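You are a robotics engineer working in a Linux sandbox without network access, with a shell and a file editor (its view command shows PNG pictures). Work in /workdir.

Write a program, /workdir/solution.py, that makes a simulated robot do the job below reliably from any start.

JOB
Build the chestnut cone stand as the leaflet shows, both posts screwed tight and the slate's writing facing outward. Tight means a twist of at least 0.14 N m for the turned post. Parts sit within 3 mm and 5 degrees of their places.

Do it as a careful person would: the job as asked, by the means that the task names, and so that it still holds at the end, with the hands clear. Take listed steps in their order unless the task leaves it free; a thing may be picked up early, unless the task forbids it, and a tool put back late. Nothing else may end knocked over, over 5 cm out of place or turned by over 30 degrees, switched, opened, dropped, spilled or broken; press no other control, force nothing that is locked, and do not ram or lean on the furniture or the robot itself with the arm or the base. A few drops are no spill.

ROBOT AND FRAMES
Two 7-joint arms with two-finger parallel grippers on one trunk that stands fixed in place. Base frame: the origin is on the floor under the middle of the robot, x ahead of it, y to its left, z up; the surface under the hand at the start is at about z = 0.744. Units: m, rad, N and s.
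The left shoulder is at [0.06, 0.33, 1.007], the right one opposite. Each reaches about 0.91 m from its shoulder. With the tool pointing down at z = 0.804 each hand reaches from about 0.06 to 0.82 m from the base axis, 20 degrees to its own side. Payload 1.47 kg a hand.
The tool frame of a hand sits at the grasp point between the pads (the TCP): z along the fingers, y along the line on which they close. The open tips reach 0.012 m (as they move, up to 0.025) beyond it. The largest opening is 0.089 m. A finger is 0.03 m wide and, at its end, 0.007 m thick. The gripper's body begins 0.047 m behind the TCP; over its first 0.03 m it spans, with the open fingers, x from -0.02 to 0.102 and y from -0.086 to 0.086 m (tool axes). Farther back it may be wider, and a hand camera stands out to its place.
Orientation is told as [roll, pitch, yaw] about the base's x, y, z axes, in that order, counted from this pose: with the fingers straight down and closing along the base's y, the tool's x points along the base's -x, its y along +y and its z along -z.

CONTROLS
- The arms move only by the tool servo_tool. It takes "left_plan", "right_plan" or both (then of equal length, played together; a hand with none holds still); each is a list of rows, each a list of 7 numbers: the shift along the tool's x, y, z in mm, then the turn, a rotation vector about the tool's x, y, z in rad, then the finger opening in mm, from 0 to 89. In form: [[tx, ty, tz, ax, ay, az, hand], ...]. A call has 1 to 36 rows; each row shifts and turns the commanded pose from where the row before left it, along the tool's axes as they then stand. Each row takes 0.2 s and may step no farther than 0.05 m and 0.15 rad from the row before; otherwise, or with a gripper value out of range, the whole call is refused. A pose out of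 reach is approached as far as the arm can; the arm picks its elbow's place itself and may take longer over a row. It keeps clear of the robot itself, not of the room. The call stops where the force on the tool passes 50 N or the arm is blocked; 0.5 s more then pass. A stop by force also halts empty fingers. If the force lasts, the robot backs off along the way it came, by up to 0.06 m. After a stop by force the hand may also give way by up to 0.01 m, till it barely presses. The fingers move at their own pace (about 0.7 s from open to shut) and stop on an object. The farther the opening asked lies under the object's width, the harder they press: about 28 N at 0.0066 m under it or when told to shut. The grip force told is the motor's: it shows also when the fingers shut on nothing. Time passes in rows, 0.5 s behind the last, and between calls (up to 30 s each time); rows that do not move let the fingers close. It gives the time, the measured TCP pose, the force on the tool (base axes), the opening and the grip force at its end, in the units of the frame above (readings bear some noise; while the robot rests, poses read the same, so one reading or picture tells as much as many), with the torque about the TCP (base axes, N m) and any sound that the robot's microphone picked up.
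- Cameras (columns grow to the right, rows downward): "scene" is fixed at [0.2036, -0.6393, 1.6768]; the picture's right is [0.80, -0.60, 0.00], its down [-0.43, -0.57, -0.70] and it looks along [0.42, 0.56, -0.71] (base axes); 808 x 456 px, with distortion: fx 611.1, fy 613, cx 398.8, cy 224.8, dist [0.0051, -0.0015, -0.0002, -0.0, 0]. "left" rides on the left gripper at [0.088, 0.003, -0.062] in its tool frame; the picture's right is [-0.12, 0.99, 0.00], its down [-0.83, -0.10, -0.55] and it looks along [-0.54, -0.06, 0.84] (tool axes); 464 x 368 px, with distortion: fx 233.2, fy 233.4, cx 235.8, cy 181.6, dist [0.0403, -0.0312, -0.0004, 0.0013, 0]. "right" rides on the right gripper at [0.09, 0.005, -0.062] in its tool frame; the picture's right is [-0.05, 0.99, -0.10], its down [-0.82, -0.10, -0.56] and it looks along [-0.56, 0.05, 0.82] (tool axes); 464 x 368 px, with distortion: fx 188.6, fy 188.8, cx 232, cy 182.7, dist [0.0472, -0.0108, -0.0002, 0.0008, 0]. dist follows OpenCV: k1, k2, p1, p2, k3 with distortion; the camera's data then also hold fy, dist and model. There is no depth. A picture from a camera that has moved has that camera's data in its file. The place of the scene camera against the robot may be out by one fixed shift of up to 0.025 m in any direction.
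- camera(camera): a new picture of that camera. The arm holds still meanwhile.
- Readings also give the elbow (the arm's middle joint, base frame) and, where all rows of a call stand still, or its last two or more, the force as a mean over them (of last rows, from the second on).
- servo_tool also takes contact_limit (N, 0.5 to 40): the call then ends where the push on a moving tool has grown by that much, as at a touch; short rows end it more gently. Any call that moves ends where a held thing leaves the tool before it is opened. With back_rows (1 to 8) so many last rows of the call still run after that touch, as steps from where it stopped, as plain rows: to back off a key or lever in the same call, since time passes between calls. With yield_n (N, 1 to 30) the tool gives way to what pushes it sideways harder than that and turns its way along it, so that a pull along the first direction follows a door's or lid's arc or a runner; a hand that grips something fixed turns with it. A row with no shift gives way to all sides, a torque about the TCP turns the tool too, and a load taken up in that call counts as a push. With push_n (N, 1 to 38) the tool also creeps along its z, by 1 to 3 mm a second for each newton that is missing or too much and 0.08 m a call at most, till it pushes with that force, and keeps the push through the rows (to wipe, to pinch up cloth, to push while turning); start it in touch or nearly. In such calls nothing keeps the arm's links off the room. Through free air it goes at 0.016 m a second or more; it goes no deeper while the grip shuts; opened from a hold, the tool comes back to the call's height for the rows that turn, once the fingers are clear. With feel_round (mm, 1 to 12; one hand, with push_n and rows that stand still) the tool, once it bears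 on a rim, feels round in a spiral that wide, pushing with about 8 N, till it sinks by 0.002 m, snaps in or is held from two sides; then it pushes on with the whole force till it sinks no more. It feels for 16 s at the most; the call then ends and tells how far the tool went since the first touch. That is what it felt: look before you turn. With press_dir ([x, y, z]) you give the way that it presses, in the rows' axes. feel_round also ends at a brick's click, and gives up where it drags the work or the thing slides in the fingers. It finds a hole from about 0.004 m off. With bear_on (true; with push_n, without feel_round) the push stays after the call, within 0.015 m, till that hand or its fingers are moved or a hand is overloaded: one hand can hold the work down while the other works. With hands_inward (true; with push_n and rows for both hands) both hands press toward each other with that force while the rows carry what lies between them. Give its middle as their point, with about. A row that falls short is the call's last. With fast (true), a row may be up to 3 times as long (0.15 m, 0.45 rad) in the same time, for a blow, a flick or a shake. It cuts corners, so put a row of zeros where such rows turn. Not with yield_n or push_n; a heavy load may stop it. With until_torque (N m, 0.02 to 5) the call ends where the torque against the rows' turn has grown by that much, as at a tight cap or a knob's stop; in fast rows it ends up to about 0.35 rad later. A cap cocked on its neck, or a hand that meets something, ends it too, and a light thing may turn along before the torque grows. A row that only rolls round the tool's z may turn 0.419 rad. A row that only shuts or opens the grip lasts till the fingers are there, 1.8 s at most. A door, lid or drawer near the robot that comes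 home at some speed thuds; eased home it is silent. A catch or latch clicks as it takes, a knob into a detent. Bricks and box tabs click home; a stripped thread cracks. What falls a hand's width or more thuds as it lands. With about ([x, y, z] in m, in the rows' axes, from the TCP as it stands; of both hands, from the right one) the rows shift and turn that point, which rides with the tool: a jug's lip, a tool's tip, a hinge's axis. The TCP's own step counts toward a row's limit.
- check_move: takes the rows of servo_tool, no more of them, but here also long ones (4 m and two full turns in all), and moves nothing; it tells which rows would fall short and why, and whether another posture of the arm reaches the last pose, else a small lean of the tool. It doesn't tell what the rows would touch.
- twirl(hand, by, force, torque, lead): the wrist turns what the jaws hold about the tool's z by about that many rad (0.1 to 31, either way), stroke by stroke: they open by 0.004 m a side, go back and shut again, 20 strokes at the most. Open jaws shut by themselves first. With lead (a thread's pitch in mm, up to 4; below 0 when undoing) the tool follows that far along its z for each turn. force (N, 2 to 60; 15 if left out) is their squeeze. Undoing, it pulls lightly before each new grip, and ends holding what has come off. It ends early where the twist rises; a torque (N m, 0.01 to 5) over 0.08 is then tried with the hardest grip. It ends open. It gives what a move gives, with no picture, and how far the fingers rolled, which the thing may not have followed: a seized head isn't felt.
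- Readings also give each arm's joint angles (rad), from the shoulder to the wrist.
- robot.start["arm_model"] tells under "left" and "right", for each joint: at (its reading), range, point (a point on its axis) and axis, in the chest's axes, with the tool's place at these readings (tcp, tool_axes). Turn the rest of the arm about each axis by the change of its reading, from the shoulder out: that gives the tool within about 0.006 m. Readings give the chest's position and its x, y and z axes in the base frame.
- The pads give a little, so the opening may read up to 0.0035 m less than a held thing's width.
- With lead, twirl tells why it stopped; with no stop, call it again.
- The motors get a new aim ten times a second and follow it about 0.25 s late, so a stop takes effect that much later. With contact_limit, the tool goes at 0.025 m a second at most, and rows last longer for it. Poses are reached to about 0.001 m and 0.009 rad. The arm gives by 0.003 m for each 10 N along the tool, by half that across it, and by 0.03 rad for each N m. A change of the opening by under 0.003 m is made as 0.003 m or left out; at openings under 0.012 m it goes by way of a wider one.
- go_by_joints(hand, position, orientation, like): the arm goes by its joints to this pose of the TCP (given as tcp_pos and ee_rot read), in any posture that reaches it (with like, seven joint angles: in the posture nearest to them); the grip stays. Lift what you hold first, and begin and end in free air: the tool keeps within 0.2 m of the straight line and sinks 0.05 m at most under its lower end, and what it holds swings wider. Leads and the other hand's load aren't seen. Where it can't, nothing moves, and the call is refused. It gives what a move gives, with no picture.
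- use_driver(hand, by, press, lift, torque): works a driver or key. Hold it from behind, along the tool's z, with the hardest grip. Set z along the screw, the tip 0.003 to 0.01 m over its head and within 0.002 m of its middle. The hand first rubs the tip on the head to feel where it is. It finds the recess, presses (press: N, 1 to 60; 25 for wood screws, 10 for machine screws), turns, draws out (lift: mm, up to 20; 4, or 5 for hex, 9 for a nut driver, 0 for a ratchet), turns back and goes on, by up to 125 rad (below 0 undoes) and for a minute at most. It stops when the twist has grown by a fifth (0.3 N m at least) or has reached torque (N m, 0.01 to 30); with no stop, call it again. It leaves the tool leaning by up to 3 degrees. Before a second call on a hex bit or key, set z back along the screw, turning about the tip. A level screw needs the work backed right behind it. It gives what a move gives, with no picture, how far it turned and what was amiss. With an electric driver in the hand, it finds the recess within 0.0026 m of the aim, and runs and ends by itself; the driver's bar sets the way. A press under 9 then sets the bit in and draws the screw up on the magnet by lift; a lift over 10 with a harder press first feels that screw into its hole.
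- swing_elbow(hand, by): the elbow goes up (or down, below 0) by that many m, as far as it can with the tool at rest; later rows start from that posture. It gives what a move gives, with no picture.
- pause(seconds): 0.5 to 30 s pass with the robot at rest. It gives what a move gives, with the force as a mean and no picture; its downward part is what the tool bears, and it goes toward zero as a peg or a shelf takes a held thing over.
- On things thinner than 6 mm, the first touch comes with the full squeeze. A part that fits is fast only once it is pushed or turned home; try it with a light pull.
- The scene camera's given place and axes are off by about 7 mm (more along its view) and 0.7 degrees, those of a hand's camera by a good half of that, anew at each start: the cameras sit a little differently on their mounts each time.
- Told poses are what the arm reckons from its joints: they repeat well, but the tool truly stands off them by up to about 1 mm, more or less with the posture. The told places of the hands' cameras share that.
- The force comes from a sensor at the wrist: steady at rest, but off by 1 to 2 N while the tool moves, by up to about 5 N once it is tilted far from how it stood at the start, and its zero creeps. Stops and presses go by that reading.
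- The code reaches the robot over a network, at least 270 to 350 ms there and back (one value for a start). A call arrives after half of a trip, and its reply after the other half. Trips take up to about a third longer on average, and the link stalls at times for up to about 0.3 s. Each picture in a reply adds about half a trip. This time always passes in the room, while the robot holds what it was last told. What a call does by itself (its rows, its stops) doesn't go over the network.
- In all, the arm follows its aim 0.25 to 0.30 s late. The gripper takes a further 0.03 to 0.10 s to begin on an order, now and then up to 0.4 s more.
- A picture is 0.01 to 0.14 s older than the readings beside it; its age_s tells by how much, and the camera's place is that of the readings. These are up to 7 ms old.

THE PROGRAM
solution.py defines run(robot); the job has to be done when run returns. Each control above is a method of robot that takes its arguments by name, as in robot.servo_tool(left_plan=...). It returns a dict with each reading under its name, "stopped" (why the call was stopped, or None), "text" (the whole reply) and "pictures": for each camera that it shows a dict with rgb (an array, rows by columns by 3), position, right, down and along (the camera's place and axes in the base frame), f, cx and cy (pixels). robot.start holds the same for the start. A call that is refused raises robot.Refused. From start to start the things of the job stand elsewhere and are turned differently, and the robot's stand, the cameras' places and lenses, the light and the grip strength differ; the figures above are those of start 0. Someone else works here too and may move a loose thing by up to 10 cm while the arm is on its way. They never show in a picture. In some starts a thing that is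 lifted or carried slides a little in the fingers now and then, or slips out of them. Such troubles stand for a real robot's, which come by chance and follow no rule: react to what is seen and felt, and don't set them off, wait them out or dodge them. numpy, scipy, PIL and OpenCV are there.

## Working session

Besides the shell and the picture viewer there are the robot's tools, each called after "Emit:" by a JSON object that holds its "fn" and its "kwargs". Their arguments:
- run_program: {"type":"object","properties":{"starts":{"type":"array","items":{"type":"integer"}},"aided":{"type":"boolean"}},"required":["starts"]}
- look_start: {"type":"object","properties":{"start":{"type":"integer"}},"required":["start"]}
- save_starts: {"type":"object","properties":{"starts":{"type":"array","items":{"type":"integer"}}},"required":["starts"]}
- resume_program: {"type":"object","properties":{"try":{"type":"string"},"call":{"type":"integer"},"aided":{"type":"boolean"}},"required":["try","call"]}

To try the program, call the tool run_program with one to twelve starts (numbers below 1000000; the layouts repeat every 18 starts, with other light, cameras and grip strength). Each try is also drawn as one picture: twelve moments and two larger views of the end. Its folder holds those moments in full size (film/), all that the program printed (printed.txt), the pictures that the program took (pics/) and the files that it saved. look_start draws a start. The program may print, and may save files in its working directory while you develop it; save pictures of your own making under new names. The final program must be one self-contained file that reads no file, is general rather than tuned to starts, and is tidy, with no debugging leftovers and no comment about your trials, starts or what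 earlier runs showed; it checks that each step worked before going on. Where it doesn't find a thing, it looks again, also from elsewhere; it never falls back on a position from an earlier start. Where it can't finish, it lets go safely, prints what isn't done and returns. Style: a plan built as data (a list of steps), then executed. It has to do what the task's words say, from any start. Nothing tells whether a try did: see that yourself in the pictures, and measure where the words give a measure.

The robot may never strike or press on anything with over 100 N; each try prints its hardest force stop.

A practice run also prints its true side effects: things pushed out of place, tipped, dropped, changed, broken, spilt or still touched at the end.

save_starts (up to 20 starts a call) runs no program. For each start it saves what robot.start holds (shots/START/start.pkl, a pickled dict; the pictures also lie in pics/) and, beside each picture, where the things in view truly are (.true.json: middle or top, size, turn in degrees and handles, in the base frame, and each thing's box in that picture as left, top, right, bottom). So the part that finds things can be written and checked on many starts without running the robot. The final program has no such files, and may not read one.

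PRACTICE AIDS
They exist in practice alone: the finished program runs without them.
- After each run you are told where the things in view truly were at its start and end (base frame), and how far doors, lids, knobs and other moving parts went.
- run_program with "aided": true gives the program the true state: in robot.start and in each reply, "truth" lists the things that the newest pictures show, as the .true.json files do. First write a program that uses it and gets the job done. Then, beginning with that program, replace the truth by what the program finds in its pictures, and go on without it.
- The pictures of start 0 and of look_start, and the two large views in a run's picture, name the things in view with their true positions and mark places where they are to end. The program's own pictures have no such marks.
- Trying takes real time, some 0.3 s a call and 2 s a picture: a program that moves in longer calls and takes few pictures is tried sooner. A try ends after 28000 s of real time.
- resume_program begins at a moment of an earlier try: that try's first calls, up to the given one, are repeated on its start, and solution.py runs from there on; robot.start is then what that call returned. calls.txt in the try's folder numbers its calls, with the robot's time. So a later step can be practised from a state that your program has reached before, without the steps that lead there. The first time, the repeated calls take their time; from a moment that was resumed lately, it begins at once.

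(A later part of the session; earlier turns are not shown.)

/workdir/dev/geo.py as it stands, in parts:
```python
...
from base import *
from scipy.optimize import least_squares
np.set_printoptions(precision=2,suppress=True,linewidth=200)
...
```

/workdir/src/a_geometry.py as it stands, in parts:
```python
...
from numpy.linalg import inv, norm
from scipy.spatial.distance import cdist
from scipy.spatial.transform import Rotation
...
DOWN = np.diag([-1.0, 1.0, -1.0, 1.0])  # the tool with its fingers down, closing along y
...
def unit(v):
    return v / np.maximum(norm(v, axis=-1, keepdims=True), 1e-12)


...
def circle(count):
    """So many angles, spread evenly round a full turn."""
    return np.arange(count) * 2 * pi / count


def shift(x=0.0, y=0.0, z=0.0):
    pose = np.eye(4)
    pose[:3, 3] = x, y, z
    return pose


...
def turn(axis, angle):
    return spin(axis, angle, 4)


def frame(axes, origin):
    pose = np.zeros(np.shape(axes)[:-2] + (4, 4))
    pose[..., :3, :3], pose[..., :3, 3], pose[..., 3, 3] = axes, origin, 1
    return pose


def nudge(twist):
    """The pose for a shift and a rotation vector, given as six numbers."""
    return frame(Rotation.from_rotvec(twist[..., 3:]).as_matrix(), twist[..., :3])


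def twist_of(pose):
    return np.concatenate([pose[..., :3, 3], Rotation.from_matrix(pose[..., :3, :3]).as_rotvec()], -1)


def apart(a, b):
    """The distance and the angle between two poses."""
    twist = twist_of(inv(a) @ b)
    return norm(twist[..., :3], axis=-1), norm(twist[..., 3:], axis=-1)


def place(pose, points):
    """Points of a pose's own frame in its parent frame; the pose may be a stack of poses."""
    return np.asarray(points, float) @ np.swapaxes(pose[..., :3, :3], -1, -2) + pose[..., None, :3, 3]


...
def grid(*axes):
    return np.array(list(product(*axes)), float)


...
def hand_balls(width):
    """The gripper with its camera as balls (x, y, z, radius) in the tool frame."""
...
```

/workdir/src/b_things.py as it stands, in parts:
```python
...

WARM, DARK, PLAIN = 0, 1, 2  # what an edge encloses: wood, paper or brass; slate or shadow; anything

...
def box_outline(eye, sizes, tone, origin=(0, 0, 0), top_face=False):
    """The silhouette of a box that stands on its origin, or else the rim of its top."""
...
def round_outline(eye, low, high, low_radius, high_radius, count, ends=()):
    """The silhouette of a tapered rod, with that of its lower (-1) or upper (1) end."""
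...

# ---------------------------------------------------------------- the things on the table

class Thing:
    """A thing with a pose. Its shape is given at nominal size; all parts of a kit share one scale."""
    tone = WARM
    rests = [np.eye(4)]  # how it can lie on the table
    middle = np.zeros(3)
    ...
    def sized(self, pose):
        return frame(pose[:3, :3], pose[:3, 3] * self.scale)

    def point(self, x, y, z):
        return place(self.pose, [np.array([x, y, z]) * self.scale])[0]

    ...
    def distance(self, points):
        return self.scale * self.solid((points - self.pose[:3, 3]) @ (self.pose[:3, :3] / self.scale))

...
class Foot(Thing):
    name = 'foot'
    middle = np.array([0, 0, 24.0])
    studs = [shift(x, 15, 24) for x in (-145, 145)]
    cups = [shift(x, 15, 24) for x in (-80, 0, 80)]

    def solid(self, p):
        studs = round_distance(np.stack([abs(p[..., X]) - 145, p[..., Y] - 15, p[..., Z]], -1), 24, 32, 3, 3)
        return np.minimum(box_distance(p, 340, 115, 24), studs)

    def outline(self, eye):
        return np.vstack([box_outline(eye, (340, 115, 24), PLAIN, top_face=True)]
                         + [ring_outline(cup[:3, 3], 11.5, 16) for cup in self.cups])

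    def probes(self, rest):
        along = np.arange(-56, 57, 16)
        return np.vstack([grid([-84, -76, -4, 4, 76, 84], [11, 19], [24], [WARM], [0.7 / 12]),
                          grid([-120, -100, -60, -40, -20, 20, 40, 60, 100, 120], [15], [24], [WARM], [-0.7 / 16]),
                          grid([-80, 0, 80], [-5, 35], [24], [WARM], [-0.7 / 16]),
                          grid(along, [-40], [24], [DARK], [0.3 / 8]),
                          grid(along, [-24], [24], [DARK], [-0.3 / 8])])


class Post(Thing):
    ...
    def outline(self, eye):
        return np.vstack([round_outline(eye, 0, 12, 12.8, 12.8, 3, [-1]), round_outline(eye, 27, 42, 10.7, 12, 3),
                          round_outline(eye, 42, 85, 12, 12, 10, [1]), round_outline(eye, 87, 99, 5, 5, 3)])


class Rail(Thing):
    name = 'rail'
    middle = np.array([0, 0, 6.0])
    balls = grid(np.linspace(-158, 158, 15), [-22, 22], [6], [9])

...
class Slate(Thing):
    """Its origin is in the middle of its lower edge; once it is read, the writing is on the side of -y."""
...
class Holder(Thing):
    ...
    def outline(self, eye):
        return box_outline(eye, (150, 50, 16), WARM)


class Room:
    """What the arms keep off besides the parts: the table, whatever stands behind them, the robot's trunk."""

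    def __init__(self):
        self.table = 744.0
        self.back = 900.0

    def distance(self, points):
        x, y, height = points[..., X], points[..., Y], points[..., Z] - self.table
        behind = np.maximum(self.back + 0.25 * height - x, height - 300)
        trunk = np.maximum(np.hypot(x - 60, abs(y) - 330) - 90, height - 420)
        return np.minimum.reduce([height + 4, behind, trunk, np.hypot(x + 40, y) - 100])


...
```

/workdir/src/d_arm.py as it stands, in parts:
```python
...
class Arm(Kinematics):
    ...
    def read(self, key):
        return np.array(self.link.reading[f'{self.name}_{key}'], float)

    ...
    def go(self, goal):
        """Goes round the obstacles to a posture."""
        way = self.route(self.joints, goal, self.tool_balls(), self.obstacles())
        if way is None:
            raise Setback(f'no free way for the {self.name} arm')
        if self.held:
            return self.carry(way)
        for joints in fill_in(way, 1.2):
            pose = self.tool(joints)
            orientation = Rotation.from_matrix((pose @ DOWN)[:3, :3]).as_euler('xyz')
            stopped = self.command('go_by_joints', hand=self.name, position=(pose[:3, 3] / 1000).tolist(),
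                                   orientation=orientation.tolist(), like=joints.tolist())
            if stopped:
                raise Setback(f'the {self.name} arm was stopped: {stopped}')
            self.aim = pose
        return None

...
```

View /workdir/pics/m.png

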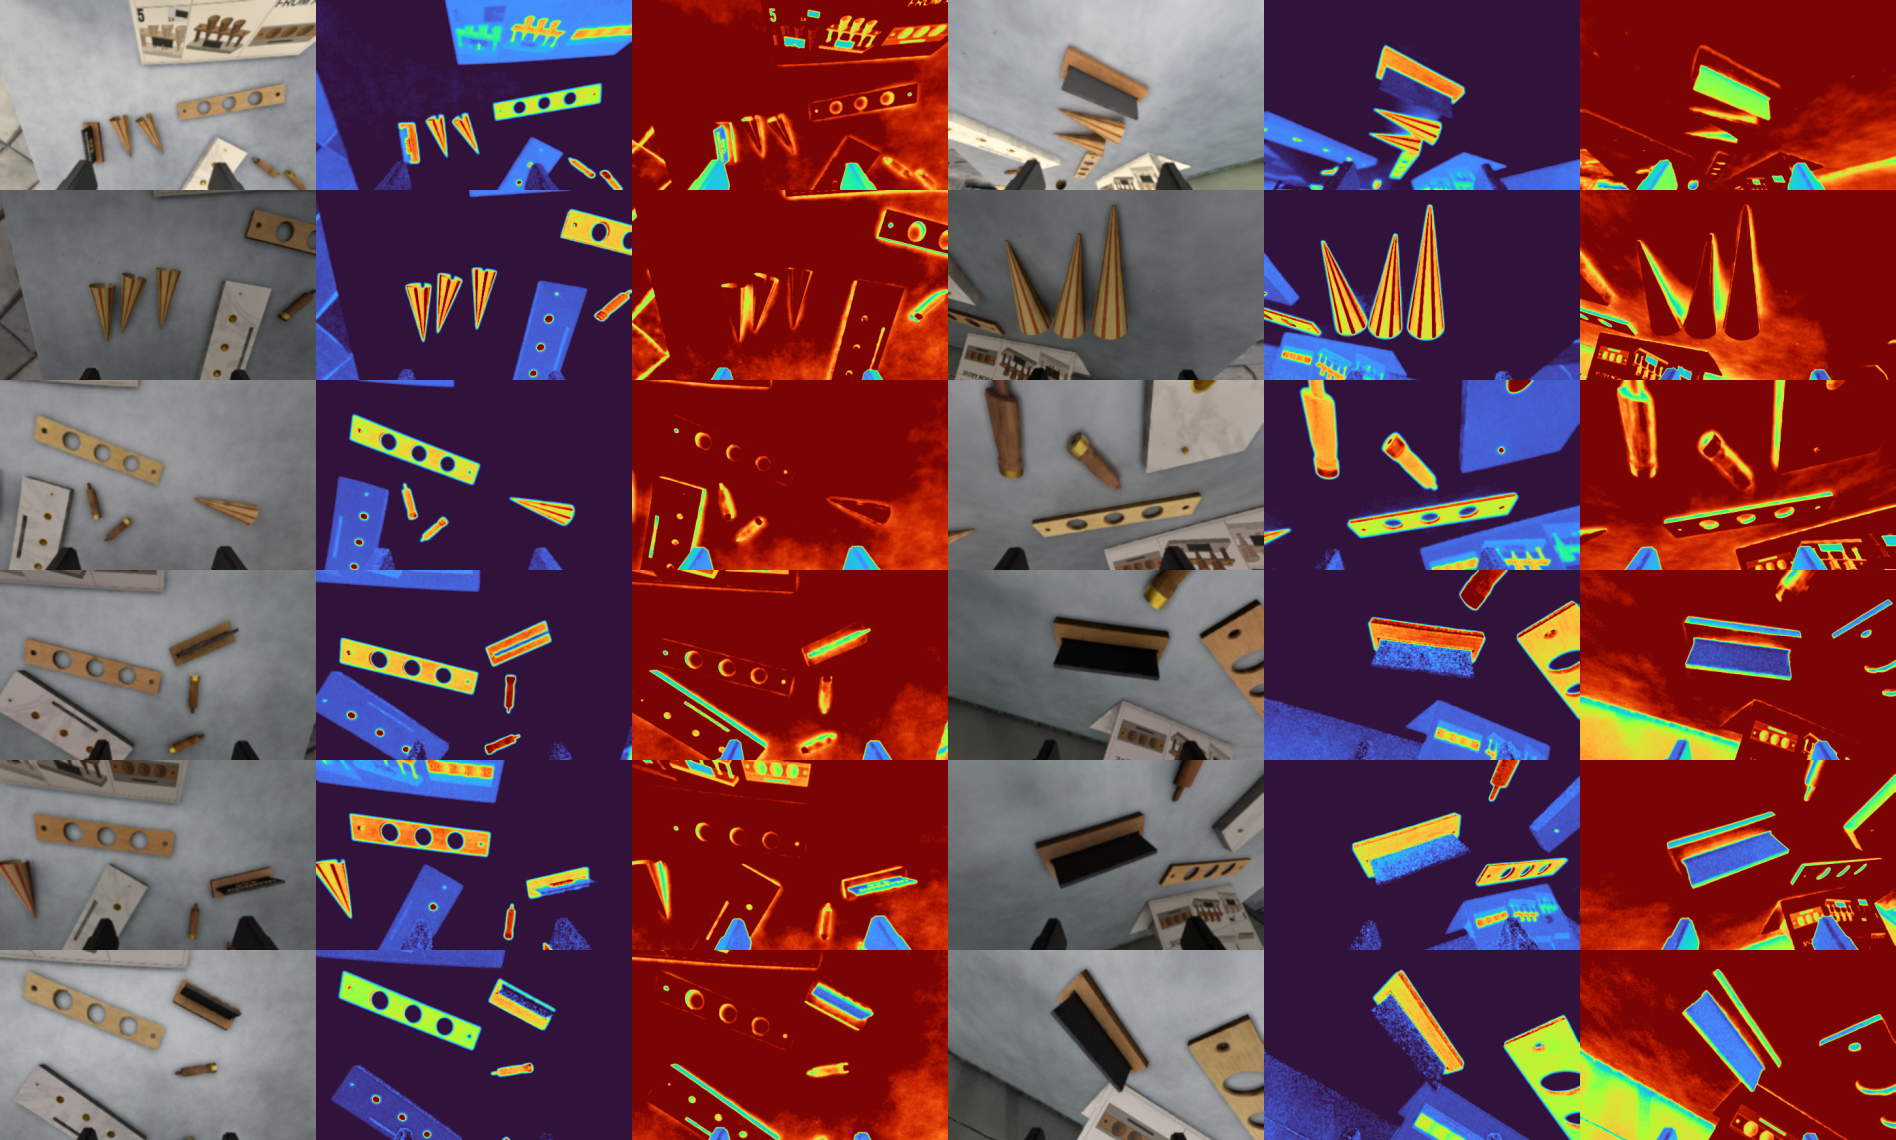

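```bash
cd /workdir/src && python3 - <<'EOF'
s=open('b_things.py').read()
s=s.replace("WARM, DARK, PLAIN = 0, 1, 2  # what an edge encloses: wood, paper or brass; slate or shadow; anything","WARM, DARK, STONE = 0, 1, 2  # tones: wood, paper or brass; slate or shadow; marble")
s=s.replace("PLAIN","STONE")
s=s.replace('''        along = np.arange(-56, 57, 16)
        return np.vstack([grid([-84, -76, -4, 4, 76, 84], [11, 19], [24], [WARM], [0.7 / 12]),
                          grid([-120, -100, -60, -40, -20, 20, 40, 60, 100, 120], [15], [24], [WARM], [-0.7 / 16]),
                          grid([-80, 0, 80], [-5, 35], [24], [WARM], [-0.7 / 16]),
                          grid(along, [-40], [24], [DARK], [0.3 / 8]),
                          grid(along, [-24], [24], [DARK], [-0.3 / 8])])
''','''        return np.vstack([grid([-84, -76, -4, 4, 76, 84], [11, 19], [24], [WARM], [0.4 / 12]),
                          grid(range(-56, 57, 16), [-40], [24], [DARK], [0.1 / 8]),
                          grid(range(-150, 151, 50), [-48, -15, 46], [24], [STONE], [0.5 / 21]),
                          grid(range(-150, 151, 60), [-75, 75], [24], [STONE], [-0.4 / 12]),
                          grid([-192, 192], [-30, 30], [24], [STONE], [-0.1 / 4])])
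''')
s=s.replace('''        return box_outline(eye, (150, 50, 16), WARM)
''','''        return box_outline(eye, (150, 50, 16), WARM)

    def probes(self, rest):
        """The holder is looked for with the slate in it."""
        return np.vstack([super().probes(rest), grid(range(-54, 55, 12), [0], [40], [DARK], [0.06])])
''')
s=s.replace('''        self.table = 744.0
        self.back = 900.0
''','''        self.table = 744.0
        self.front = np.full(len(TABLE_Y), TABLE_X[0])  # for each y, from where to where the table top was seen
        self.back = np.full(len(TABLE_Y), 820.0)
''').replace("behind = np.maximum(self.back + 0.25","behind = np.maximum(np.interp(y, TABLE_Y, self.back) + 0.25")
s=s.replace('''# ---------------------------------------------------------------- the things on the table
''','''# ---------------------------------------------------------------- the things on the table

CELL = 4.0
TABLE_X, TABLE_Y = np.arange(240, 1041, CELL), np.arange(-720, 721, CELL)  # where the parts are looked for

''')
open('b_things.py','w').write(s)
EOF
cat > c_vision.py <<'EOF'


# ---------------------------------------------------------------- seeing

def camera_pose(picture):
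    axes = Rotation.from_matrix(np.c_[picture['right'], picture['down'], picture['along']]).as_matrix()
    return frame(axes, 1000 * np.array(picture['position']))


def sample(image, pixels):
    """Reads an image at an array of (column, row) places."""
    spots = np.float32(pixels).reshape(len(pixels), -1, 2)
    return cv2.remap(image, spots, None, cv2.INTER_LINEAR).reshape(pixels.shape[:-1] + image.shape[2:])


class Camera:
    """A hand camera: how it sits on the tool, how that is to be corrected, and the table's colour in it."""

    def __init__(self, picture, tool):
        self.gaze = inv(tool) @ camera_pose(picture) @ turn(X, radians(13))  # the middle of the part without fingers
        self.correction = np.eye(4)
        self.tint = None


class View:
    """One picture as maps of the tones, with the arms' balls as a screen in front of it."""

    def __init__(self, picture, camera, centres, radii):
        self.camera, self.told = camera, camera_pose(picture)
        self.focal, self.axis = np.array([picture['f'], picture['fy']]), np.array([picture['cx'], picture['cy']])
        self.distortion = picture['dist']
        rgb = cv2.GaussianBlur(np.float32(picture['rgb']), (0, 0), 0.6) + 0.1
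        if camera.tint is None:
            camera.tint = np.median((rgb / rgb.mean(2, keepdims=True))[40:230, 80:-80], (0, 1))
        self.rgb = rgb / camera.tint
        red, blue = self.rgb[..., 0], self.rgb[..., 2]
        self.warmth = (red - blue) / (red + blue + 15)
        self.light = self.rgb.max(2) / np.percentile(self.rgb, 60).astype(np.float32)
        warm = np.clip((self.warmth - 0.09) / 0.12, 0, 1)
        self.tones = np.dstack([warm, np.clip((0.8 - self.light) / 0.2, 0, 1) * (1 - warm),
                                np.clip((self.warmth - 0.015) / 0.03, 0, 1) * (1 - warm)])
        self.screen = np.zeros(warm.shape, np.float32)
        self.screen[4:-4, 4:-4] = 1e4
        pixels, depth = self.project(centres)
        stretch = norm(centres - self.eye, axis=1) / np.maximum(depth, 1)
        for i in np.argsort(-depth):
            if depth[i] > radii[i] + 10 and stretch[i] < 2:
                size = self.focal[0] * (radii[i] + 2.5) * stretch[i] / depth[i] + 2
                cv2.circle(self.screen, pixels[i].astype(int).tolist(), int(size), float(depth[i] - radii[i]), -1)

    @property
    def eye(self):
        return (self.told @ self.camera.correction)[:3, 3]

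    def project(self, points):
        """Pixels and depths of points."""
        pose = self.told @ self.camera.correction
        local = (points - pose[:3, 3]) @ pose[:3, :3]
        flat = local[..., :2] / np.maximum(local[..., 2:], 1)
        k1, k2, p1, p2, _ = self.distortion
        square = np.minimum((flat ** 2).sum(-1, keepdims=True), 2.5)
        gain = 1 + k1 * square + k2 * square ** 2 + 2 * np.clip(flat, -2, 2) @ [[p2], [p1]]
        return (flat * gain + square * [p2, p1]) * self.focal + self.axis, local[..., Z]

    def shows(self, points):
        """Which points lie in the picture and are not behind an arm."""
        pixels, depth = self.project(points)
        return (depth > 30) & (depth < sample(self.screen, np.round(pixels)))

    def outline(self, thing):
        rows = thing.outline(place(inv(thing.pose), [self.eye])[0] / thing.scale)
        return rows[rows[:, 10] > 0]

    def pixels(self, thing, points):
        return self.project(place(thing.pose, np.asarray(points) * thing.scale))[0]

    def match(self, thing, others, reach):
        """Looks across the thing's outline, so many pixels each way, for the edges that belong to it."""
        rows = self.outline(thing)
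        points = place(thing.pose, rows[:, :3] * thing.scale)
        keep = self.shows(points) if len(rows) else np.zeros(0, bool)
        if keep.any():
            others = [other for other in others if other is not thing and other.distance(thing.centre) < 260]
            sight = unit(self.eye - points)
            keep &= ~meets(others, points, sight)
            keep &= ~meets([other for other in others if other.tone == thing.tone], points, -sight)
        if not keep.any():
            return None
        rows = rows[keep]
        pixels = self.pixels(thing, rows[:, :3])
        across = unit(self.pixels(thing, rows[:, :3] + 0.1 * rows[:, 3:6]) - pixels) @ [[0, 1], [-1, 0]]
        across *= np.sign((across * (self.pixels(thing, rows[:, :3] + 0.1 * rows[:, 6:9]) - pixels)).sum(1))[:, None]
        steps = np.arange(-reach - 2, reach + 2.1, 0.5)
        strength = self.edge_strength(pixels[:, None] + across[:, None] * steps[:, None], rows[:, 9].astype(int))
        offset, peak = nearest_peak(strength, steps[2:-2], reach)
        return Match(rows[:, :3], pixels + across * offset[:, None], across, offset, peak > 0.3)

    def edge_strength(self, lines, tone):
        """Along lines that lead out of a thing: how much each place looks like the end of its tone."""
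        def fall(values):
            return cv2.GaussianBlur(values[:, :-4] - values[:, 4:], (5, 1), 0.8)
        tones, light = sample(self.tones, lines), sample(self.light, lines)
        stone = np.hypot(4 * fall(np.log(light + 0.05)), 20 * fall(np.minimum(sample(self.warmth, lines), 0.08)))
        dark = 3 * fall(light) * (tones[:, :-4, DARK] > 0.2)
        return np.choose(tone[:, None], [fall(tones[..., WARM]), dark, stone])


Match = namedtuple('Match', 'points pixels across offset found')


def nearest_peak(strength, steps, reach):
    """For each row, the place and height of a strong peak near the middle."""
    rows = np.arange(len(strength))
    at = (strength * np.exp(-0.5 * (steps / reach) ** 2)).argmax(1)
    for _ in range(3):
        at = np.clip(at, 1, len(steps) - 2)
        before, peak, after = around = strength[rows, at + np.array([[-1], [0], [1]])]
        fine = steps[at] + 0.25 * np.clip((after - before) / np.maximum(2 * peak - before - after, 1e-6), -1, 1)
        at += around.argmax(0) - 1
    return fine, peak


def meets(things, points, directions):
    """Which rays run into one of the things within a hand's length."""
    length, hit = np.full(len(points), 1.0), np.zeros(len(points), bool)
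    for _ in range(12 if things else 0):
        free = np.min([thing.distance(points + length[:, None] * directions) for thing in things], 0)
        hit |= free < 0.5 + 0.01 * length
        length = np.minimum(length + np.maximum(free, 4), 170)
    return hit


def adjust(update, spread, things, views, others, reaches):
    """Finds the numbers with which update() lays the things' outlines on the edges in the views."""
    numbers = np.zeros(len(spread))
    for reach in reaches:
        matches = [(view, thing, view.match(thing, others, reach)) for view in views for thing in things]

        def misfit(trial):
            update(trial * spread)
            return np.concatenate([trial * 0.7] + [
                ((view.pixels(thing, match.points) - match.pixels) * match.across).sum(1)[match.found]
                for view, thing, match in matches if match])
        numbers = least_squares(misfit, numbers, loss='cauchy', f_scale=max(0.6, reach / 3), max_nfev=6).x
        update(numbers * spread)


def fit(thing, views, others, spread=(8, 8, 0, 0, 0, 0.1), axes=np.eye(3), reaches=(7, 4, 2, 2)):
    """Moves a thing onto its outline; spread tells how free it is to shift along and turn about the axes."""
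    pivot, free = frame(axes, thing.centre), np.flatnonzero(spread)
    start = inv(pivot) @ thing.pose

    def update(numbers):
        thing.pose = pivot @ nudge(numbers @ np.eye(6)[free]) @ start
    adjust(update, np.array(spread)[free], [thing], views, others, reaches)
    return agreement(thing, views, others)


def agreement(thing, views, others, within=1.6):
    """The share of the thing's outline that is found where it should be, and how many points were looked at."""
    matches = [match for match in (view.match(thing, others, within + 1) for view in views) if match]
    count = sum(len(match.found) for match in matches)
    return sum((match.found & (abs(match.offset) < within)).sum() for match in matches) / (count + 2), count


def from_above(views, layers, height, masks=None):
    """Lays pictures on the level plane at this height; steep, near views count most. Gives sums and weights."""
    points = np.stack(np.meshgrid(TABLE_X, TABLE_Y, height, indexing='ij'), -1)[:, :, 0]
    total = weights = 0
    for i, (view, layer) in enumerate(zip(views, layers)):
        pixels, length = view.project(points)[0], norm(view.eye - points, axis=-1)
        weight = view.shows(points) * ((view.eye[Z] - height) / length) ** 6 * (400 / length) ** 2
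        weight = np.float32(weight * (sample(masks[i], pixels) if masks else 1))[..., None]
        total, weights = total + weight * np.atleast_3d(sample(layer, pixels)), weights + weight
    return total, weights


def unexplained(view, known):
    """A mask of the picture without the known things."""
    mask = np.ones(view.light.shape, np.float32)
    for thing in known:
        pixels, depth = view.project(place(thing.pose, view.outline(thing)[:, :3] * thing.scale))
        if len(depth) and depth.min() > 30 and thing.tone != STONE:
            cv2.fillConvexPoly(mask, cv2.convexHull(np.int32(pixels)), 0)
    return cv2.erode(mask, np.ones((5, 5)))


def guesses(thing, rest, level, views, known, back, count=3):
    """The likeliest poses of a thing that rests on a level, as pairs of score and pose."""
    probes, pad = thing.probes(rest), 60
    masks, maps = [unexplained(view, known) for view in views], {}
    for height in set(probes[:, Z]):
        total, weights = from_above(views, [view.tones for view in views], level + height * thing.scale, masks)
        tones = (total + 0.3 * 0.002) / (weights + 0.002)
        maps[height] = [np.pad(tones[..., tone], pad) for tone in (WARM, DARK, STONE)]
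    found, rows, columns = [], len(TABLE_X), len(TABLE_Y)
    for yaw in circle(90):
        score = np.float32(TABLE_X[:, None] > back) * -1
        cells = np.round(place(turn(Z, yaw), probes[:, :3] * thing.scale) / CELL).astype(int) + pad
        for (i, j, _), (_, _, height, tone, weight) in zip(cells, probes.tolist()):
            score += weight * maps[height][int(tone)][i:i + rows, j:j + columns]
        i, j = np.unravel_index(score.argmax(), score.shape)
        found.append((score[i, j], shift(TABLE_X[i], TABLE_Y[j], level) @ turn(Z, yaw) @ thing.sized(rest)))
    best = []
    for score, pose in sorted(found, key=lambda guess: -guess[0]):
        if len(best) < count and all(np.hypot(*apart(pose, other) / np.array([80, 0.8])) > 1 for _, other in best):
            best.append((score, pose))
    return best


def calibrate(foot, views, others):
    """Fits the foot's pose and scale together with the cameras' seats on their hands."""
    cameras = list({view.camera: None for view in views})
    pose, scale, seats = foot.pose, foot.scale, [camera.correction for camera in cameras]

    def update(numbers):
        foot.pose, foot.scale = shift(*numbers[:3]) @ pose @ turn(Z, numbers[3]), scale + numbers[4]
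        for camera, seat, twist in zip(cameras, seats, numbers[5:].reshape(-1, 6)):
            camera.correction = seat @ nudge(twist)
    spread = np.array([20, 20, 20, 0.1, 0.1] + [6, 6, 6, 0.012, 0.012, 0.012] * len(cameras))
    adjust(update, spread, [foot], views, others, (12, 9, 6, 4, 2, 2))
EOF
python3 - <<'EOF'
s=open('/workdir/src/b_things.py').read()
s=s.replace("""    name = 'foot'
""","""    name = 'foot'
    tone = STONE
""")
open('/workdir/src/b_things.py','w').write(s)
EOF
cd /workdir; cat > dev/lib.py <<'EOF'
import glob,sys,pickle,time,re
sys.path.insert(0,'/workdir/dev')
exec(compile(''.join(open(f).read() for f in sorted(glob.glob('/workdir/src/*.py'))),'/workdir/all.py','exec'))
open('/workdir/all.py','w').write(''.join(open(f).read() for f in sorted(glob.glob('/workdir/src/*.py'))))
np.set_printoptions(precision=2,suppress=True,linewidth=200)
KIND={'marble foot':(Foot,16),'holed rail':(Rail,6),'paper cone':(Cone,80),'turned post':(Post,51.5),'price slate':(Slate,30),'slate holder':(Holder,8)}
def truth_err(thing,truth):
    c=[(t,KIND[t['name']][1]) for t in truth if t['name'] in KIND and KIND[t['name']][0] is type(thing)]
    if not c: return None
    t,h=min(c,key=lambda c:norm(thing.point(0,0,c[1])-1000*np.array(c[0]['centre'])))
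    e=thing.point(0,0,h)-1000*np.array(t['centre'])
    ax=thing.pose[:3,2] if type(thing) in (Cone,Post) else thing.pose[:3,0]
    a=np.degrees(np.arctan2(ax[1],ax[0]))-t['yaw']+(90 if type(thing) is Cone else 0)
    per=180 if type(thing) in (Rail,Holder,Slate) else 360
    return np.r_[e,(a+per/2)%per-per/2]
def draw(view,things,k=3):
    im=cv2.resize(view.rgb[...,::-1].clip(0,255).astype(np.uint8),None,fx=k,fy=k,interpolation=cv2.INTER_CUBIC)
    m=cv2.resize((view.screen<5e3).astype(np.uint8),None,fx=k,fy=k,interpolation=cv2.INTER_NEAREST)
    cv2.drawContours(im,cv2.findContours(m,cv2.RETR_LIST,cv2.CHAIN_APPROX_NONE)[0],-1,(255,0,255),1)
    for t in things:
        m=view.match(t,things,3)
        if not m: continue
        for p,f,o in zip(view.pixels(t,m.points),m.found,m.offset):
            cv2.circle(im,np.round((p+.5)*k-.5).astype(int).tolist(),1+(k>2),(0,255,0) if f and abs(o)<1.6 else (0,0,255),-1)
    return im
def load_views(s):
    log=pickle.load(open(f'/workdir/runs/013_start{s}/log.pkl','rb')); cams={}; out=[]; truth={}
    for e in log:
        h=e['hand']; r=e['reading']
        for t in r['truth']: truth[(t['name'],tuple(t['centre']))]=t
        T=frame(Rotation.from_euler('xyz',r[h+'_ee_rot']).as_matrix(),1000*np.array(r[h+'_tcp_pos']))@DOWN
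        if e['tag']=='start': cams[h]=Camera(e['pic'],T); continue
        b=hand_balls(89); v=View(e['pic'],cams[h],place(T,b[:,:3]),b[:,3]); v.tag=e['tag']; v.hand=h; out.append(v)
    return out,list(truth.values()),cams
EOF
cat > dev/v3.py <<'EOF'
from lib import *
for s in map(int,sys.argv[1:]):
    t0=time.time()
    views,truth,cams=load_views(s); sv=[v for v in views if v.tag=='survey']; cal=[v for v in views if v.tag in('survey','cal')]
    foot=Foot(np.eye(4),1.0); g=guesses(foot,np.eye(4),744,sv,[],1000); foot.pose=g[0][1]
    calibrate(foot,sv,[]); e0=truth_err(foot,truth)
    calibrate(foot,cal,[])
    tf=[t for t in truth if t['name']=='marble foot'][0]
    print(s,'foot',np.array([x[0] for x in g]),e0,truth_err(foot,truth),'scale %.4f %.4f'%(foot.scale,tf['size'][0]/.34),'table %.1f'%foot.pose[2,3],tf['foot_top_z'],np.array(agreement(foot,cal,[])),[twist_of(c.correction)*[1,1,1,1e3,1e3,1e3] for c in cams.values()],'%.1fs'%(time.time()-t0))
    things=[foot]
    for K in (Rail,Holder,Cone,Cone,Cone,Post,Post):
        th=K(np.eye(4),foot.scale); res=[]
        for sc,p in guesses(th,K.rests[0],foot.pose[2,3],sv,things,960):
            th.pose=p; res.append((fit(th,sv,things)[0],sc,th.pose))
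        th.pose=max(res,key=lambda r:r[0]+r[1])[2]; things.append(th)
        if K is Holder: th=Slate(th.pose@th.sized(th.groove),th.scale); fit(th,sv,things); things.append(th)
        print('   ',K.name,np.array([r[:2] for r in res]).ravel(),truth_err(th,truth))
    print('%.1fs'%(time.time()-t0))
    pickle.dump(([(type(t).__name__,t.pose,t.scale) for t in things],{h:c.correction for h,c in cams.items()}),open(f'/tmp/fit{s}.pkl','wb'))
cv2.imwrite('../pics/m.png',np.vstack([np.hstack([draw(v,things,2) for v in vv]) for vv in ([views[1],views[3]],views[-2:])]))
EOF
cd dev; python3 v3.py 1 4 8
```

```text
Traceback (most recent call last):
  File "/workdir/dev/v3.py", line 5, in <module>
    foot=Foot(np.eye(4),1.0); g=guesses(foot,np.eye(4),744,sv,[],1000); foot.pose=g[0][1]
                                ~~~~~~~^^^^^^^^^^^^^^^^^^^^^^^^^^^^^^^
  File "/workdir/all.py", line 628, in guesses
    score += weight * maps[height][int(tone)][i:i + rows, j:j + columns]
ValueError: non-broadcastable output operand with shape (201,1) doesn't match the broadcast shape (201,361)
```

View /workdir/pics/m.png

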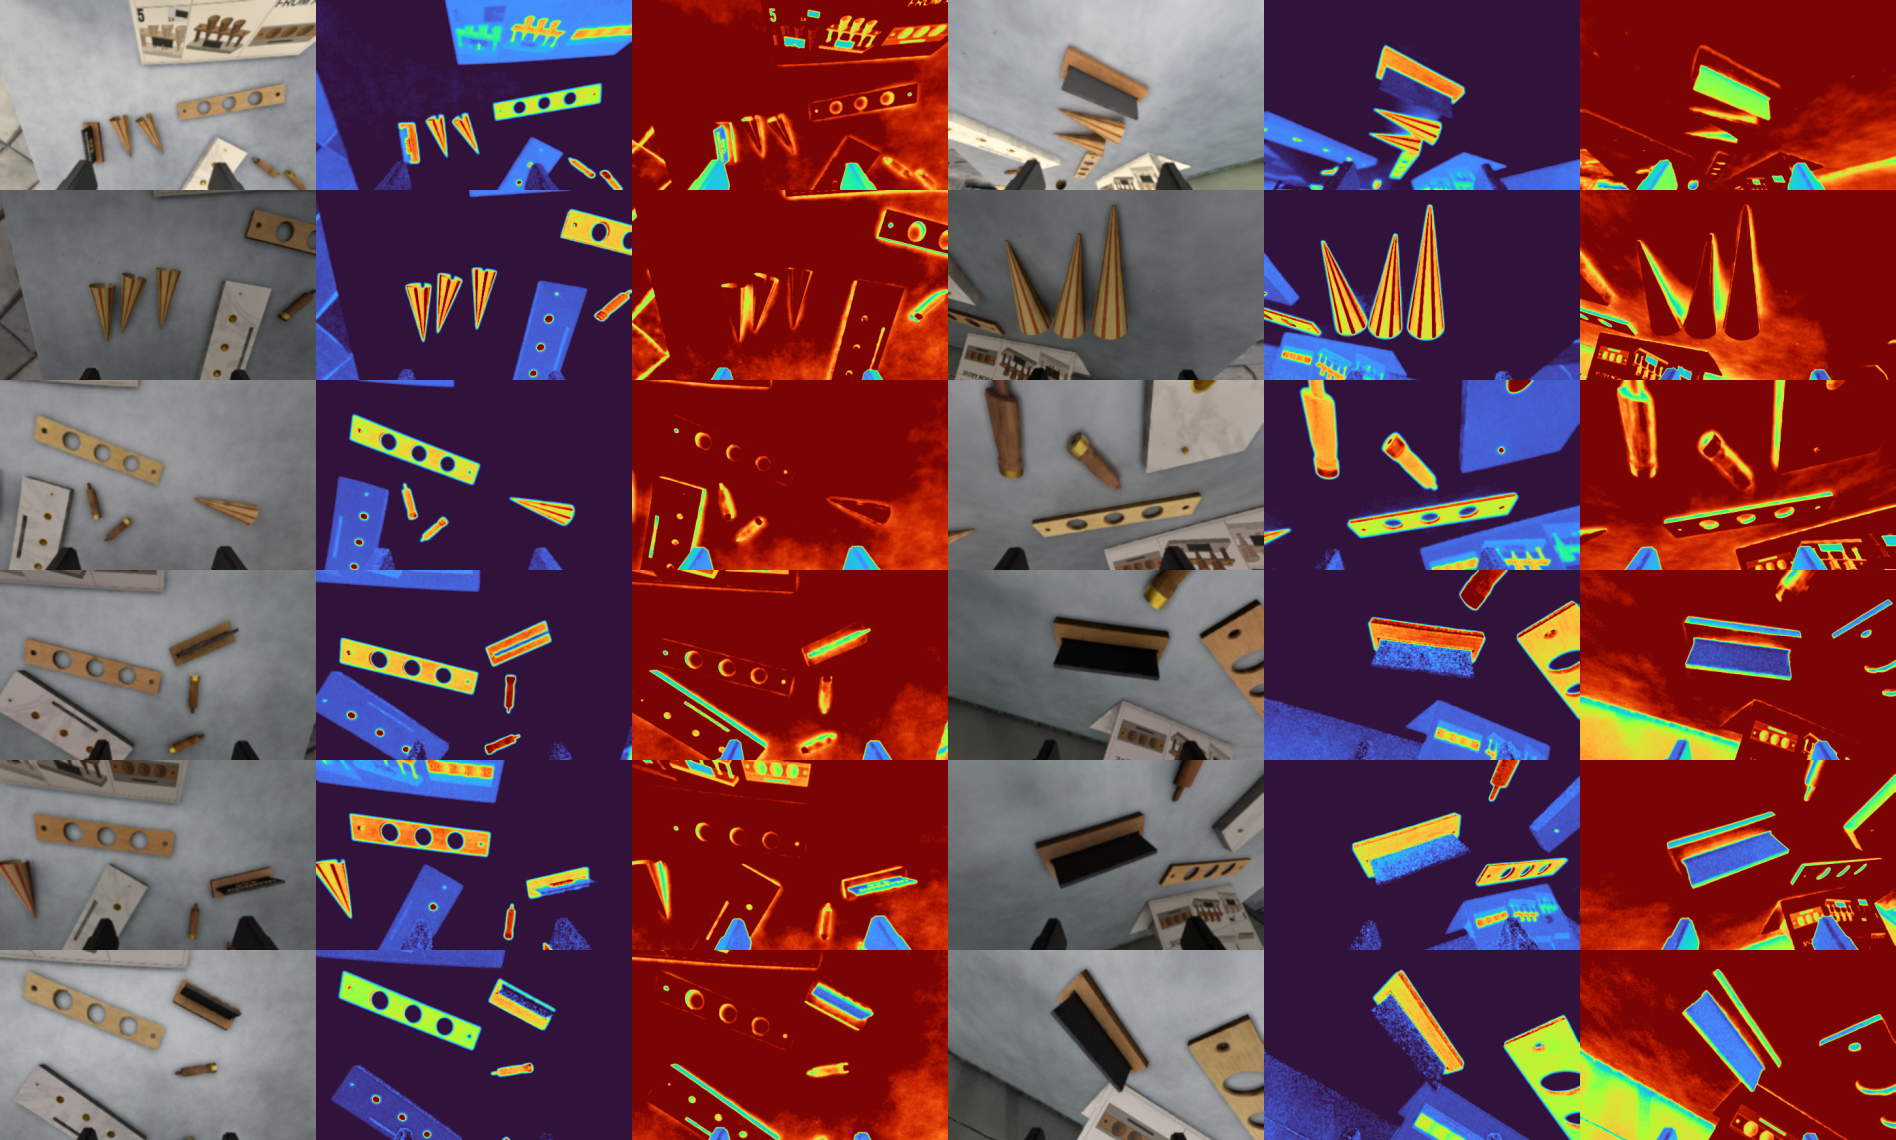

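```bash
cd /workdir/src && python3 - <<'EOF'
s=open('c_vision.py').read()
s=s.replace('''def unexplained(''','''def table_extent(views, level):
    """For each y, the least and the greatest x at which the bare table top shows."""
    layers = [np.float32((view.warmth < 0.025) & (view.light > 0.3)) for view in views]
    total, weights = from_above(views, layers, level)
    labels = ndimage.label(ndimage.binary_opening((total > 0.5 * weights + 1e-4)[..., 0], np.ones((4, 4))))[0]
    bare = labels == 1 + np.bincount(labels.ravel(), minlength=2)[1:].argmax()
    limits = [np.where(bare, sign * TABLE_X[:, None], sign * 600).max(0) for sign in (-1, 1)]
    front, back = [ndimage.minimum_filter1d(ndimage.maximum_filter1d(limit, 41), 51) for limit in limits]
    return -front, back


def unexplained(''')
open('c_vision.py','w').write(s)
EOF
sed -i 's/^from scipy.optimize import/from scipy import ndimage\nfrom scipy.optimize import/' a_geometry.py
cd ../dev; sed -i 's/744,sv,\[\],1000)/744,sv,[],table_extent(sv,744)[1])/; s/sv,things,960)/sv,things,back)/; s/^    things=\[foot\]/    things=[foot]; front,back=table_extent(cal,foot.pose[2,3]); print(front[::25],back[::25])/' v3.py; python3 v3.py 1 4 8
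```

```text
Traceback (most recent call last):
  File "/workdir/dev/v3.py", line 5, in <module>
    foot=Foot(np.eye(4),1.0); g=guesses(foot,np.eye(4),744,sv,[],table_extent(sv,744)[1]); foot.pose=g[0][1]
                                                                 ~~~~~~~~~~~~^^^^^^^^
  File "/workdir/all.py", line 609, in table_extent
    labels = ndimage.label(ndimage.binary_opening((total > 0.5 * weights + 1e-4)[..., 0], np.ones((4, 4))))[0]
             ^^^^^^^
NameError: name 'ndimage' is not defined
```

```bash
cd /workdir/src; sed -i 's/^from scipy.spatial.distance import cdist/from scipy import ndimage\nfrom scipy.optimize import least_squares\nfrom scipy.spatial.distance import cdist/' a_geometry.py; cd ../dev; python3 v3.py 1 4 8
```

```text
1 foot [0.71 0.63 0.55] [ 4.19  4.64 -0.97 -0.04] [ 0.58 -0.17  0.36 -0.14] scale 0.9309 0.9235 table 731.5 [0.731, 0.761] [   0.96 1506.  ] [array([ 3.45,  1.95, -0.93,  0.34, -1.91, -4.74]), array([ 1.38,  4.98,  1.64, -0.85, -5.11, -1.93])] 1.9s
[424. 424. 352. 348. 332. 324. 292. 292. 284. 272. 240. 248. 248. 240. 240.] [ 600.  600.  960.  964.  968. 1000.  968.  872.  868.  864.  864. 1004. 1028. 1040.  996.]
    rail [0.97 0.95 0.97 0.95 0.18 0.42] [ 1.16 -0.31  0.05 -0.38]
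    slate holder [0.61 1.23 0.61 1.2  0.43 0.73] [-16.63 -11.97   0.97   0.44]
    cone [0.97 0.88 0.94 0.86 0.94 0.85] [ 1.66 -1.96  0.53 -0.35]
    cone [0.94 0.86 0.94 0.85 0.33 0.72] [-1.69 -1.1   0.53  0.25]
    cone [0.94 0.85 0.31 0.72 0.1  0.66] [-2.24 -1.21  0.53  0.14]
    post [0.86 0.97 0.91 0.97 0.79 0.94] [-0.   -1.12 -0.13 -0.33]
    post [0.86 0.97 0.78 0.93 0.29 0.6 ] [ 1.46  0.59 -0.13  0.41]
7.4s
4 foot [0.72 0.53 0.51] [ 6.3   0.47 -0.27  0.12] [ 0.73 -0.08 -0.27 -0.01] scale 0.9516 0.9500 table 731.5 [0.731, 0.762] [   0.99 1502.  ] [array([ 1.43,  3.09, -0.31, -2.73, -5.49,  5.48]), array([-1.75,  7.25,  6.09,  7.39,  3.28,  4.5 ])] 1.8s
[312. 316. 316. 316. 320. 324. 324. 316. 332. 332. 256. 320. 344. 600. 600.] [ 944.  944.  964. 1040. 1012.  968.  968.  968.  972. 1004. 1040. 1040. 1008.  600.  600.]
    rail [0.99 0.95 0.99 0.93 0.17 0.45] [ 0.69  0.05  0.21 -0.48]
    slate holder [0.76 1.07 0.76 1.   0.32 0.78] [14.52  6.76 -0.24  4.72]
    cone [0.96 0.89 0.98 0.74 0.23 0.74] [-0.73  0.49 -0.11 -0.06]
    cone [0.96 0.87 0.98 0.74 0.23 0.74] [-0.56  0.01 -0.11  0.14]
    cone [0.98 0.74 0.23 0.74 0.2  0.65] [ 0.68  1.22 -0.11  0.06]
    post [0.93 0.96 0.9  0.96 0.8  0.93] [1.21 0.26 0.17 0.73]
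    post [0.9  0.96 0.75 0.92 0.18 0.3 ] [ 0.85  0.41  0.17 -0.07]
7.3s
8 foot [0.77 0.65 0.57] [ 5.52 -3.32  2.88 -0.57] [ 0.37 -0.65  0.4  -0.41] scale 1.0017 0.9971 table 739.4 [0.739, 0.771] [   0.98 1444.  ] [array([-2.79, -0.59, -4.22,  2.54, -0.11,  9.62]), array([ 1.4 ,  5.11, -9.14,  5.05, -0.92, -0.63])] 1.7s
[256. 256. 268. 276. 284. 292. 304. 308. 316. 316. 240. 328. 344. 360. 600.] [1004. 1004. 1008. 1028.  860.  860.  860.  864.  864.  952.  988.  952.  952.  856.  600.]
    rail [0.99 0.93 0.99 0.92 0.67 0.62] [1.11 0.03 0.39 0.01]
    slate holder [0.91 1.34 0.91 1.3  0.34 0.85] [ 2.32 -4.71  0.44  2.12]
    cone [0.96 0.87 0.98 0.85 0.96 0.8 ] [0.75 0.36 0.52 0.33]
    cone [0.96 0.87 0.96 0.8  0.25 0.71] [-1.08  1.56  0.52 -0.1 ]
    cone [0.96 0.8  0.25 0.71 0.29 0.65] [1.26 0.69 0.52 0.55]
    post [0.93 0.98 0.88 0.97 0.82 0.93] [ 0.16 -0.74  0.66  0.24]
    post [0.88 0.97 0.8  0.92 0.4  0.83] [ 0.67 -0.98  0.66 -0.66]
6.4s
```

```bash
cd /workdir/src && python3 - <<'EOF'
s=open('c_vision.py').read()
a=s.index('def adjust('); b=s.index('def fit(')
s=s[:a]+'''def adjust(update, spread, thing, views, others, reaches):
    """Finds the numbers with which update() lays the thing's outline on the edges in the views.

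    Three more numbers take up how far blur lets the edges of each tone swell.
    """
    numbers = np.zeros(3 + len(spread))
    for reach in reaches:
        matches = [(view, view.match(thing, others, reach)) for view in views]

        def misfit(trial):
            update(trial[3:] * spread)
            return np.concatenate([trial * 0.7] + [
                (((view.pixels(thing, m.points) - m.pixels) * m.across).sum(1) + 0.3 * trial[m.tone])[m.found]
                for view, m in matches if m])
        numbers = least_squares(misfit, numbers, loss='cauchy', f_scale=max(0.6, reach / 3), max_nfev=8).x
        update(numbers[3:] * spread)


'''+s[b:]
s=s.replace("[free], [thing], views","[free], thing, views").replace("spread, [foot], views","spread, foot, views")
s=s.replace('''        strength = self.edge_strength(pixels[:, None] + across[:, None] * steps[:, None], rows[:, 9].astype(int))''','''        strength = self.edge_strength(pixels[:, None] + across[:, None] * steps[:, None], tone)''')
s=s.replace("        rows = rows[keep]\n","        rows, tone = rows[keep], rows[keep, 9].astype(int)\n")
s=s.replace("Match(rows[:, :3], pixels","Match(rows[:, :3], tone, pixels").replace("'points pixels across","'points tone pixels across")
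s=s.replace('''        red, blue = self.rgb[..., 0], self.rgb[..., 2]
''','''        red, green, blue = cv2.split(self.rgb)
''').replace('''np.clip((self.warmth - 0.015) / 0.03, 0, 1) * (1 - warm)])''','''np.clip((self.warmth - 0.015) / 0.03, 0, 1) * (1 - warm),
                                np.clip((green - blue) / np.maximum(red - blue, 1) - 0.3, 0, 1) * warm])''')
s=s.replace("for tone in (WARM, DARK, STONE)]","for tone in (WARM, DARK, STONE, YELLOW)]")
open('c_vision.py','w').write(s)
s=open('b_things.py').read()
s=s.replace("WARM, DARK, STONE = 0, 1, 2  # tones: wood, paper or brass; slate or shadow; marble","WARM, DARK, STONE, YELLOW = range(4)  # tones: wood, paper or brass; slate or shadow; marble; brass")
s=s.replace('''round_outline(eye, 87, 99, 5, 5, 3)])
''','''round_outline(eye, 87, 99, 5, 5, 3)])

    def probes(self, rest):
        ends = place(rest, grid([0], [-4, 4], [4, 8, 83, 95]))
        ends[:, Z] = ends[:, Z].mean()
        return np.vstack([super().probes(rest), np.c_[ends, [YELLOW] * 8, [0.15, 0.15, -0.15, -0.15] * 2]])
''')
open('b_things.py','w').write(s)
EOF
cd ../dev; python3 v3.py 4 1
```

```text
4 foot [0.72 0.53 0.51] [ 6.45 -1.57  1.79  0.05] [ 0.65 -0.07 -0.26 -0.01] scale 0.9477 0.9500 table 731.6 [0.731, 0.762] [   0.99 1502.  ] [array([ 1.35,  2.75, -0.2 , -3.86, -5.22,  5.65]), array([-1.54,  7.  ,  6.38,  6.64,  2.59,  4.55])] 2.0s
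[312. 316. 316. 316. 320. 324. 324. 316. 332. 332. 256. 320. 344. 600. 600.] [ 940.  940.  964. 1040. 1012.  968.  968.  968.  972. 1004. 1040. 1040. 1008.  600.  600.]
    rail [0.99 0.94 0.99 0.92 0.16 0.45] [ 0.6   0.29  0.26 -0.47]
    slate holder [0.76 1.07 0.76 0.99 0.07 0.78] [ 5.4   2.71 -0.31  2.28]
    cone [0.96 0.88 0.76 0.74 0.26 0.73] [-0.54  0.44 -0.1  -0.04]
    cone [0.96 0.87 0.76 0.74 0.26 0.73] [-0.42 -0.03 -0.1   0.15]
    cone [0.76 0.74 0.26 0.73 0.04 0.65] [ 2.81  8.01 -0.1   0.  ]
    post [0.9  1.19 0.93 1.17 0.8  0.93] [0.97 0.   0.19 0.19]
    post [0.93 1.17 0.8  0.9  0.35 0.48] [0.46 0.07 0.19 0.53]
6.6s
1 foot [0.71 0.63 0.55] [ 4.67  3.21  2.5  -0.21] [ 0.54 -0.09  0.3  -0.17] scale 0.9247 0.9235 table 731.5 [0.731, 0.761] [   0.94 1506.  ] [array([ 3.54,  1.74, -0.75, -0.3 , -2.29, -4.31]), array([ 1.43,  4.52,  2.4 , -1.94, -5.6 , -2.02])] 2.0s
[424. 424. 352. 348. 332. 324. 292. 292. 288. 272. 240. 248. 248. 240. 240.] [ 600.  600.  960.  964.  964. 1000.  968.  872.  868.  864.  864. 1004. 1028. 1040.  996.]
    rail [0.99 0.97 0.99 0.97 0.19 0.42] [ 0.86 -0.36  0.06 -0.23]
    slate holder [0.72 1.23 0.72 1.18 0.43 0.72] [-0.47  0.19  0.8   0.03]
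    cone [0.97 0.88 0.95 0.85 0.94 0.84] [ 1.49 -1.54  0.49 -0.35]
    cone [0.95 0.85 0.94 0.84 0.3  0.72] [-1.47 -0.91  0.49  0.2 ]
    cone [0.94 0.84 0.32 0.72 0.12 0.66] [-2.22 -1.21  0.49  0.09]
    post [0.92 1.17 0.91 1.15 0.81 0.92] [ 0.5  -0.42 -0.16  0.05]
    post [0.91 1.15 0.79 0.91 0.29 0.79] [ 0.61 -0.2  -0.16  0.16]
7.9s
```

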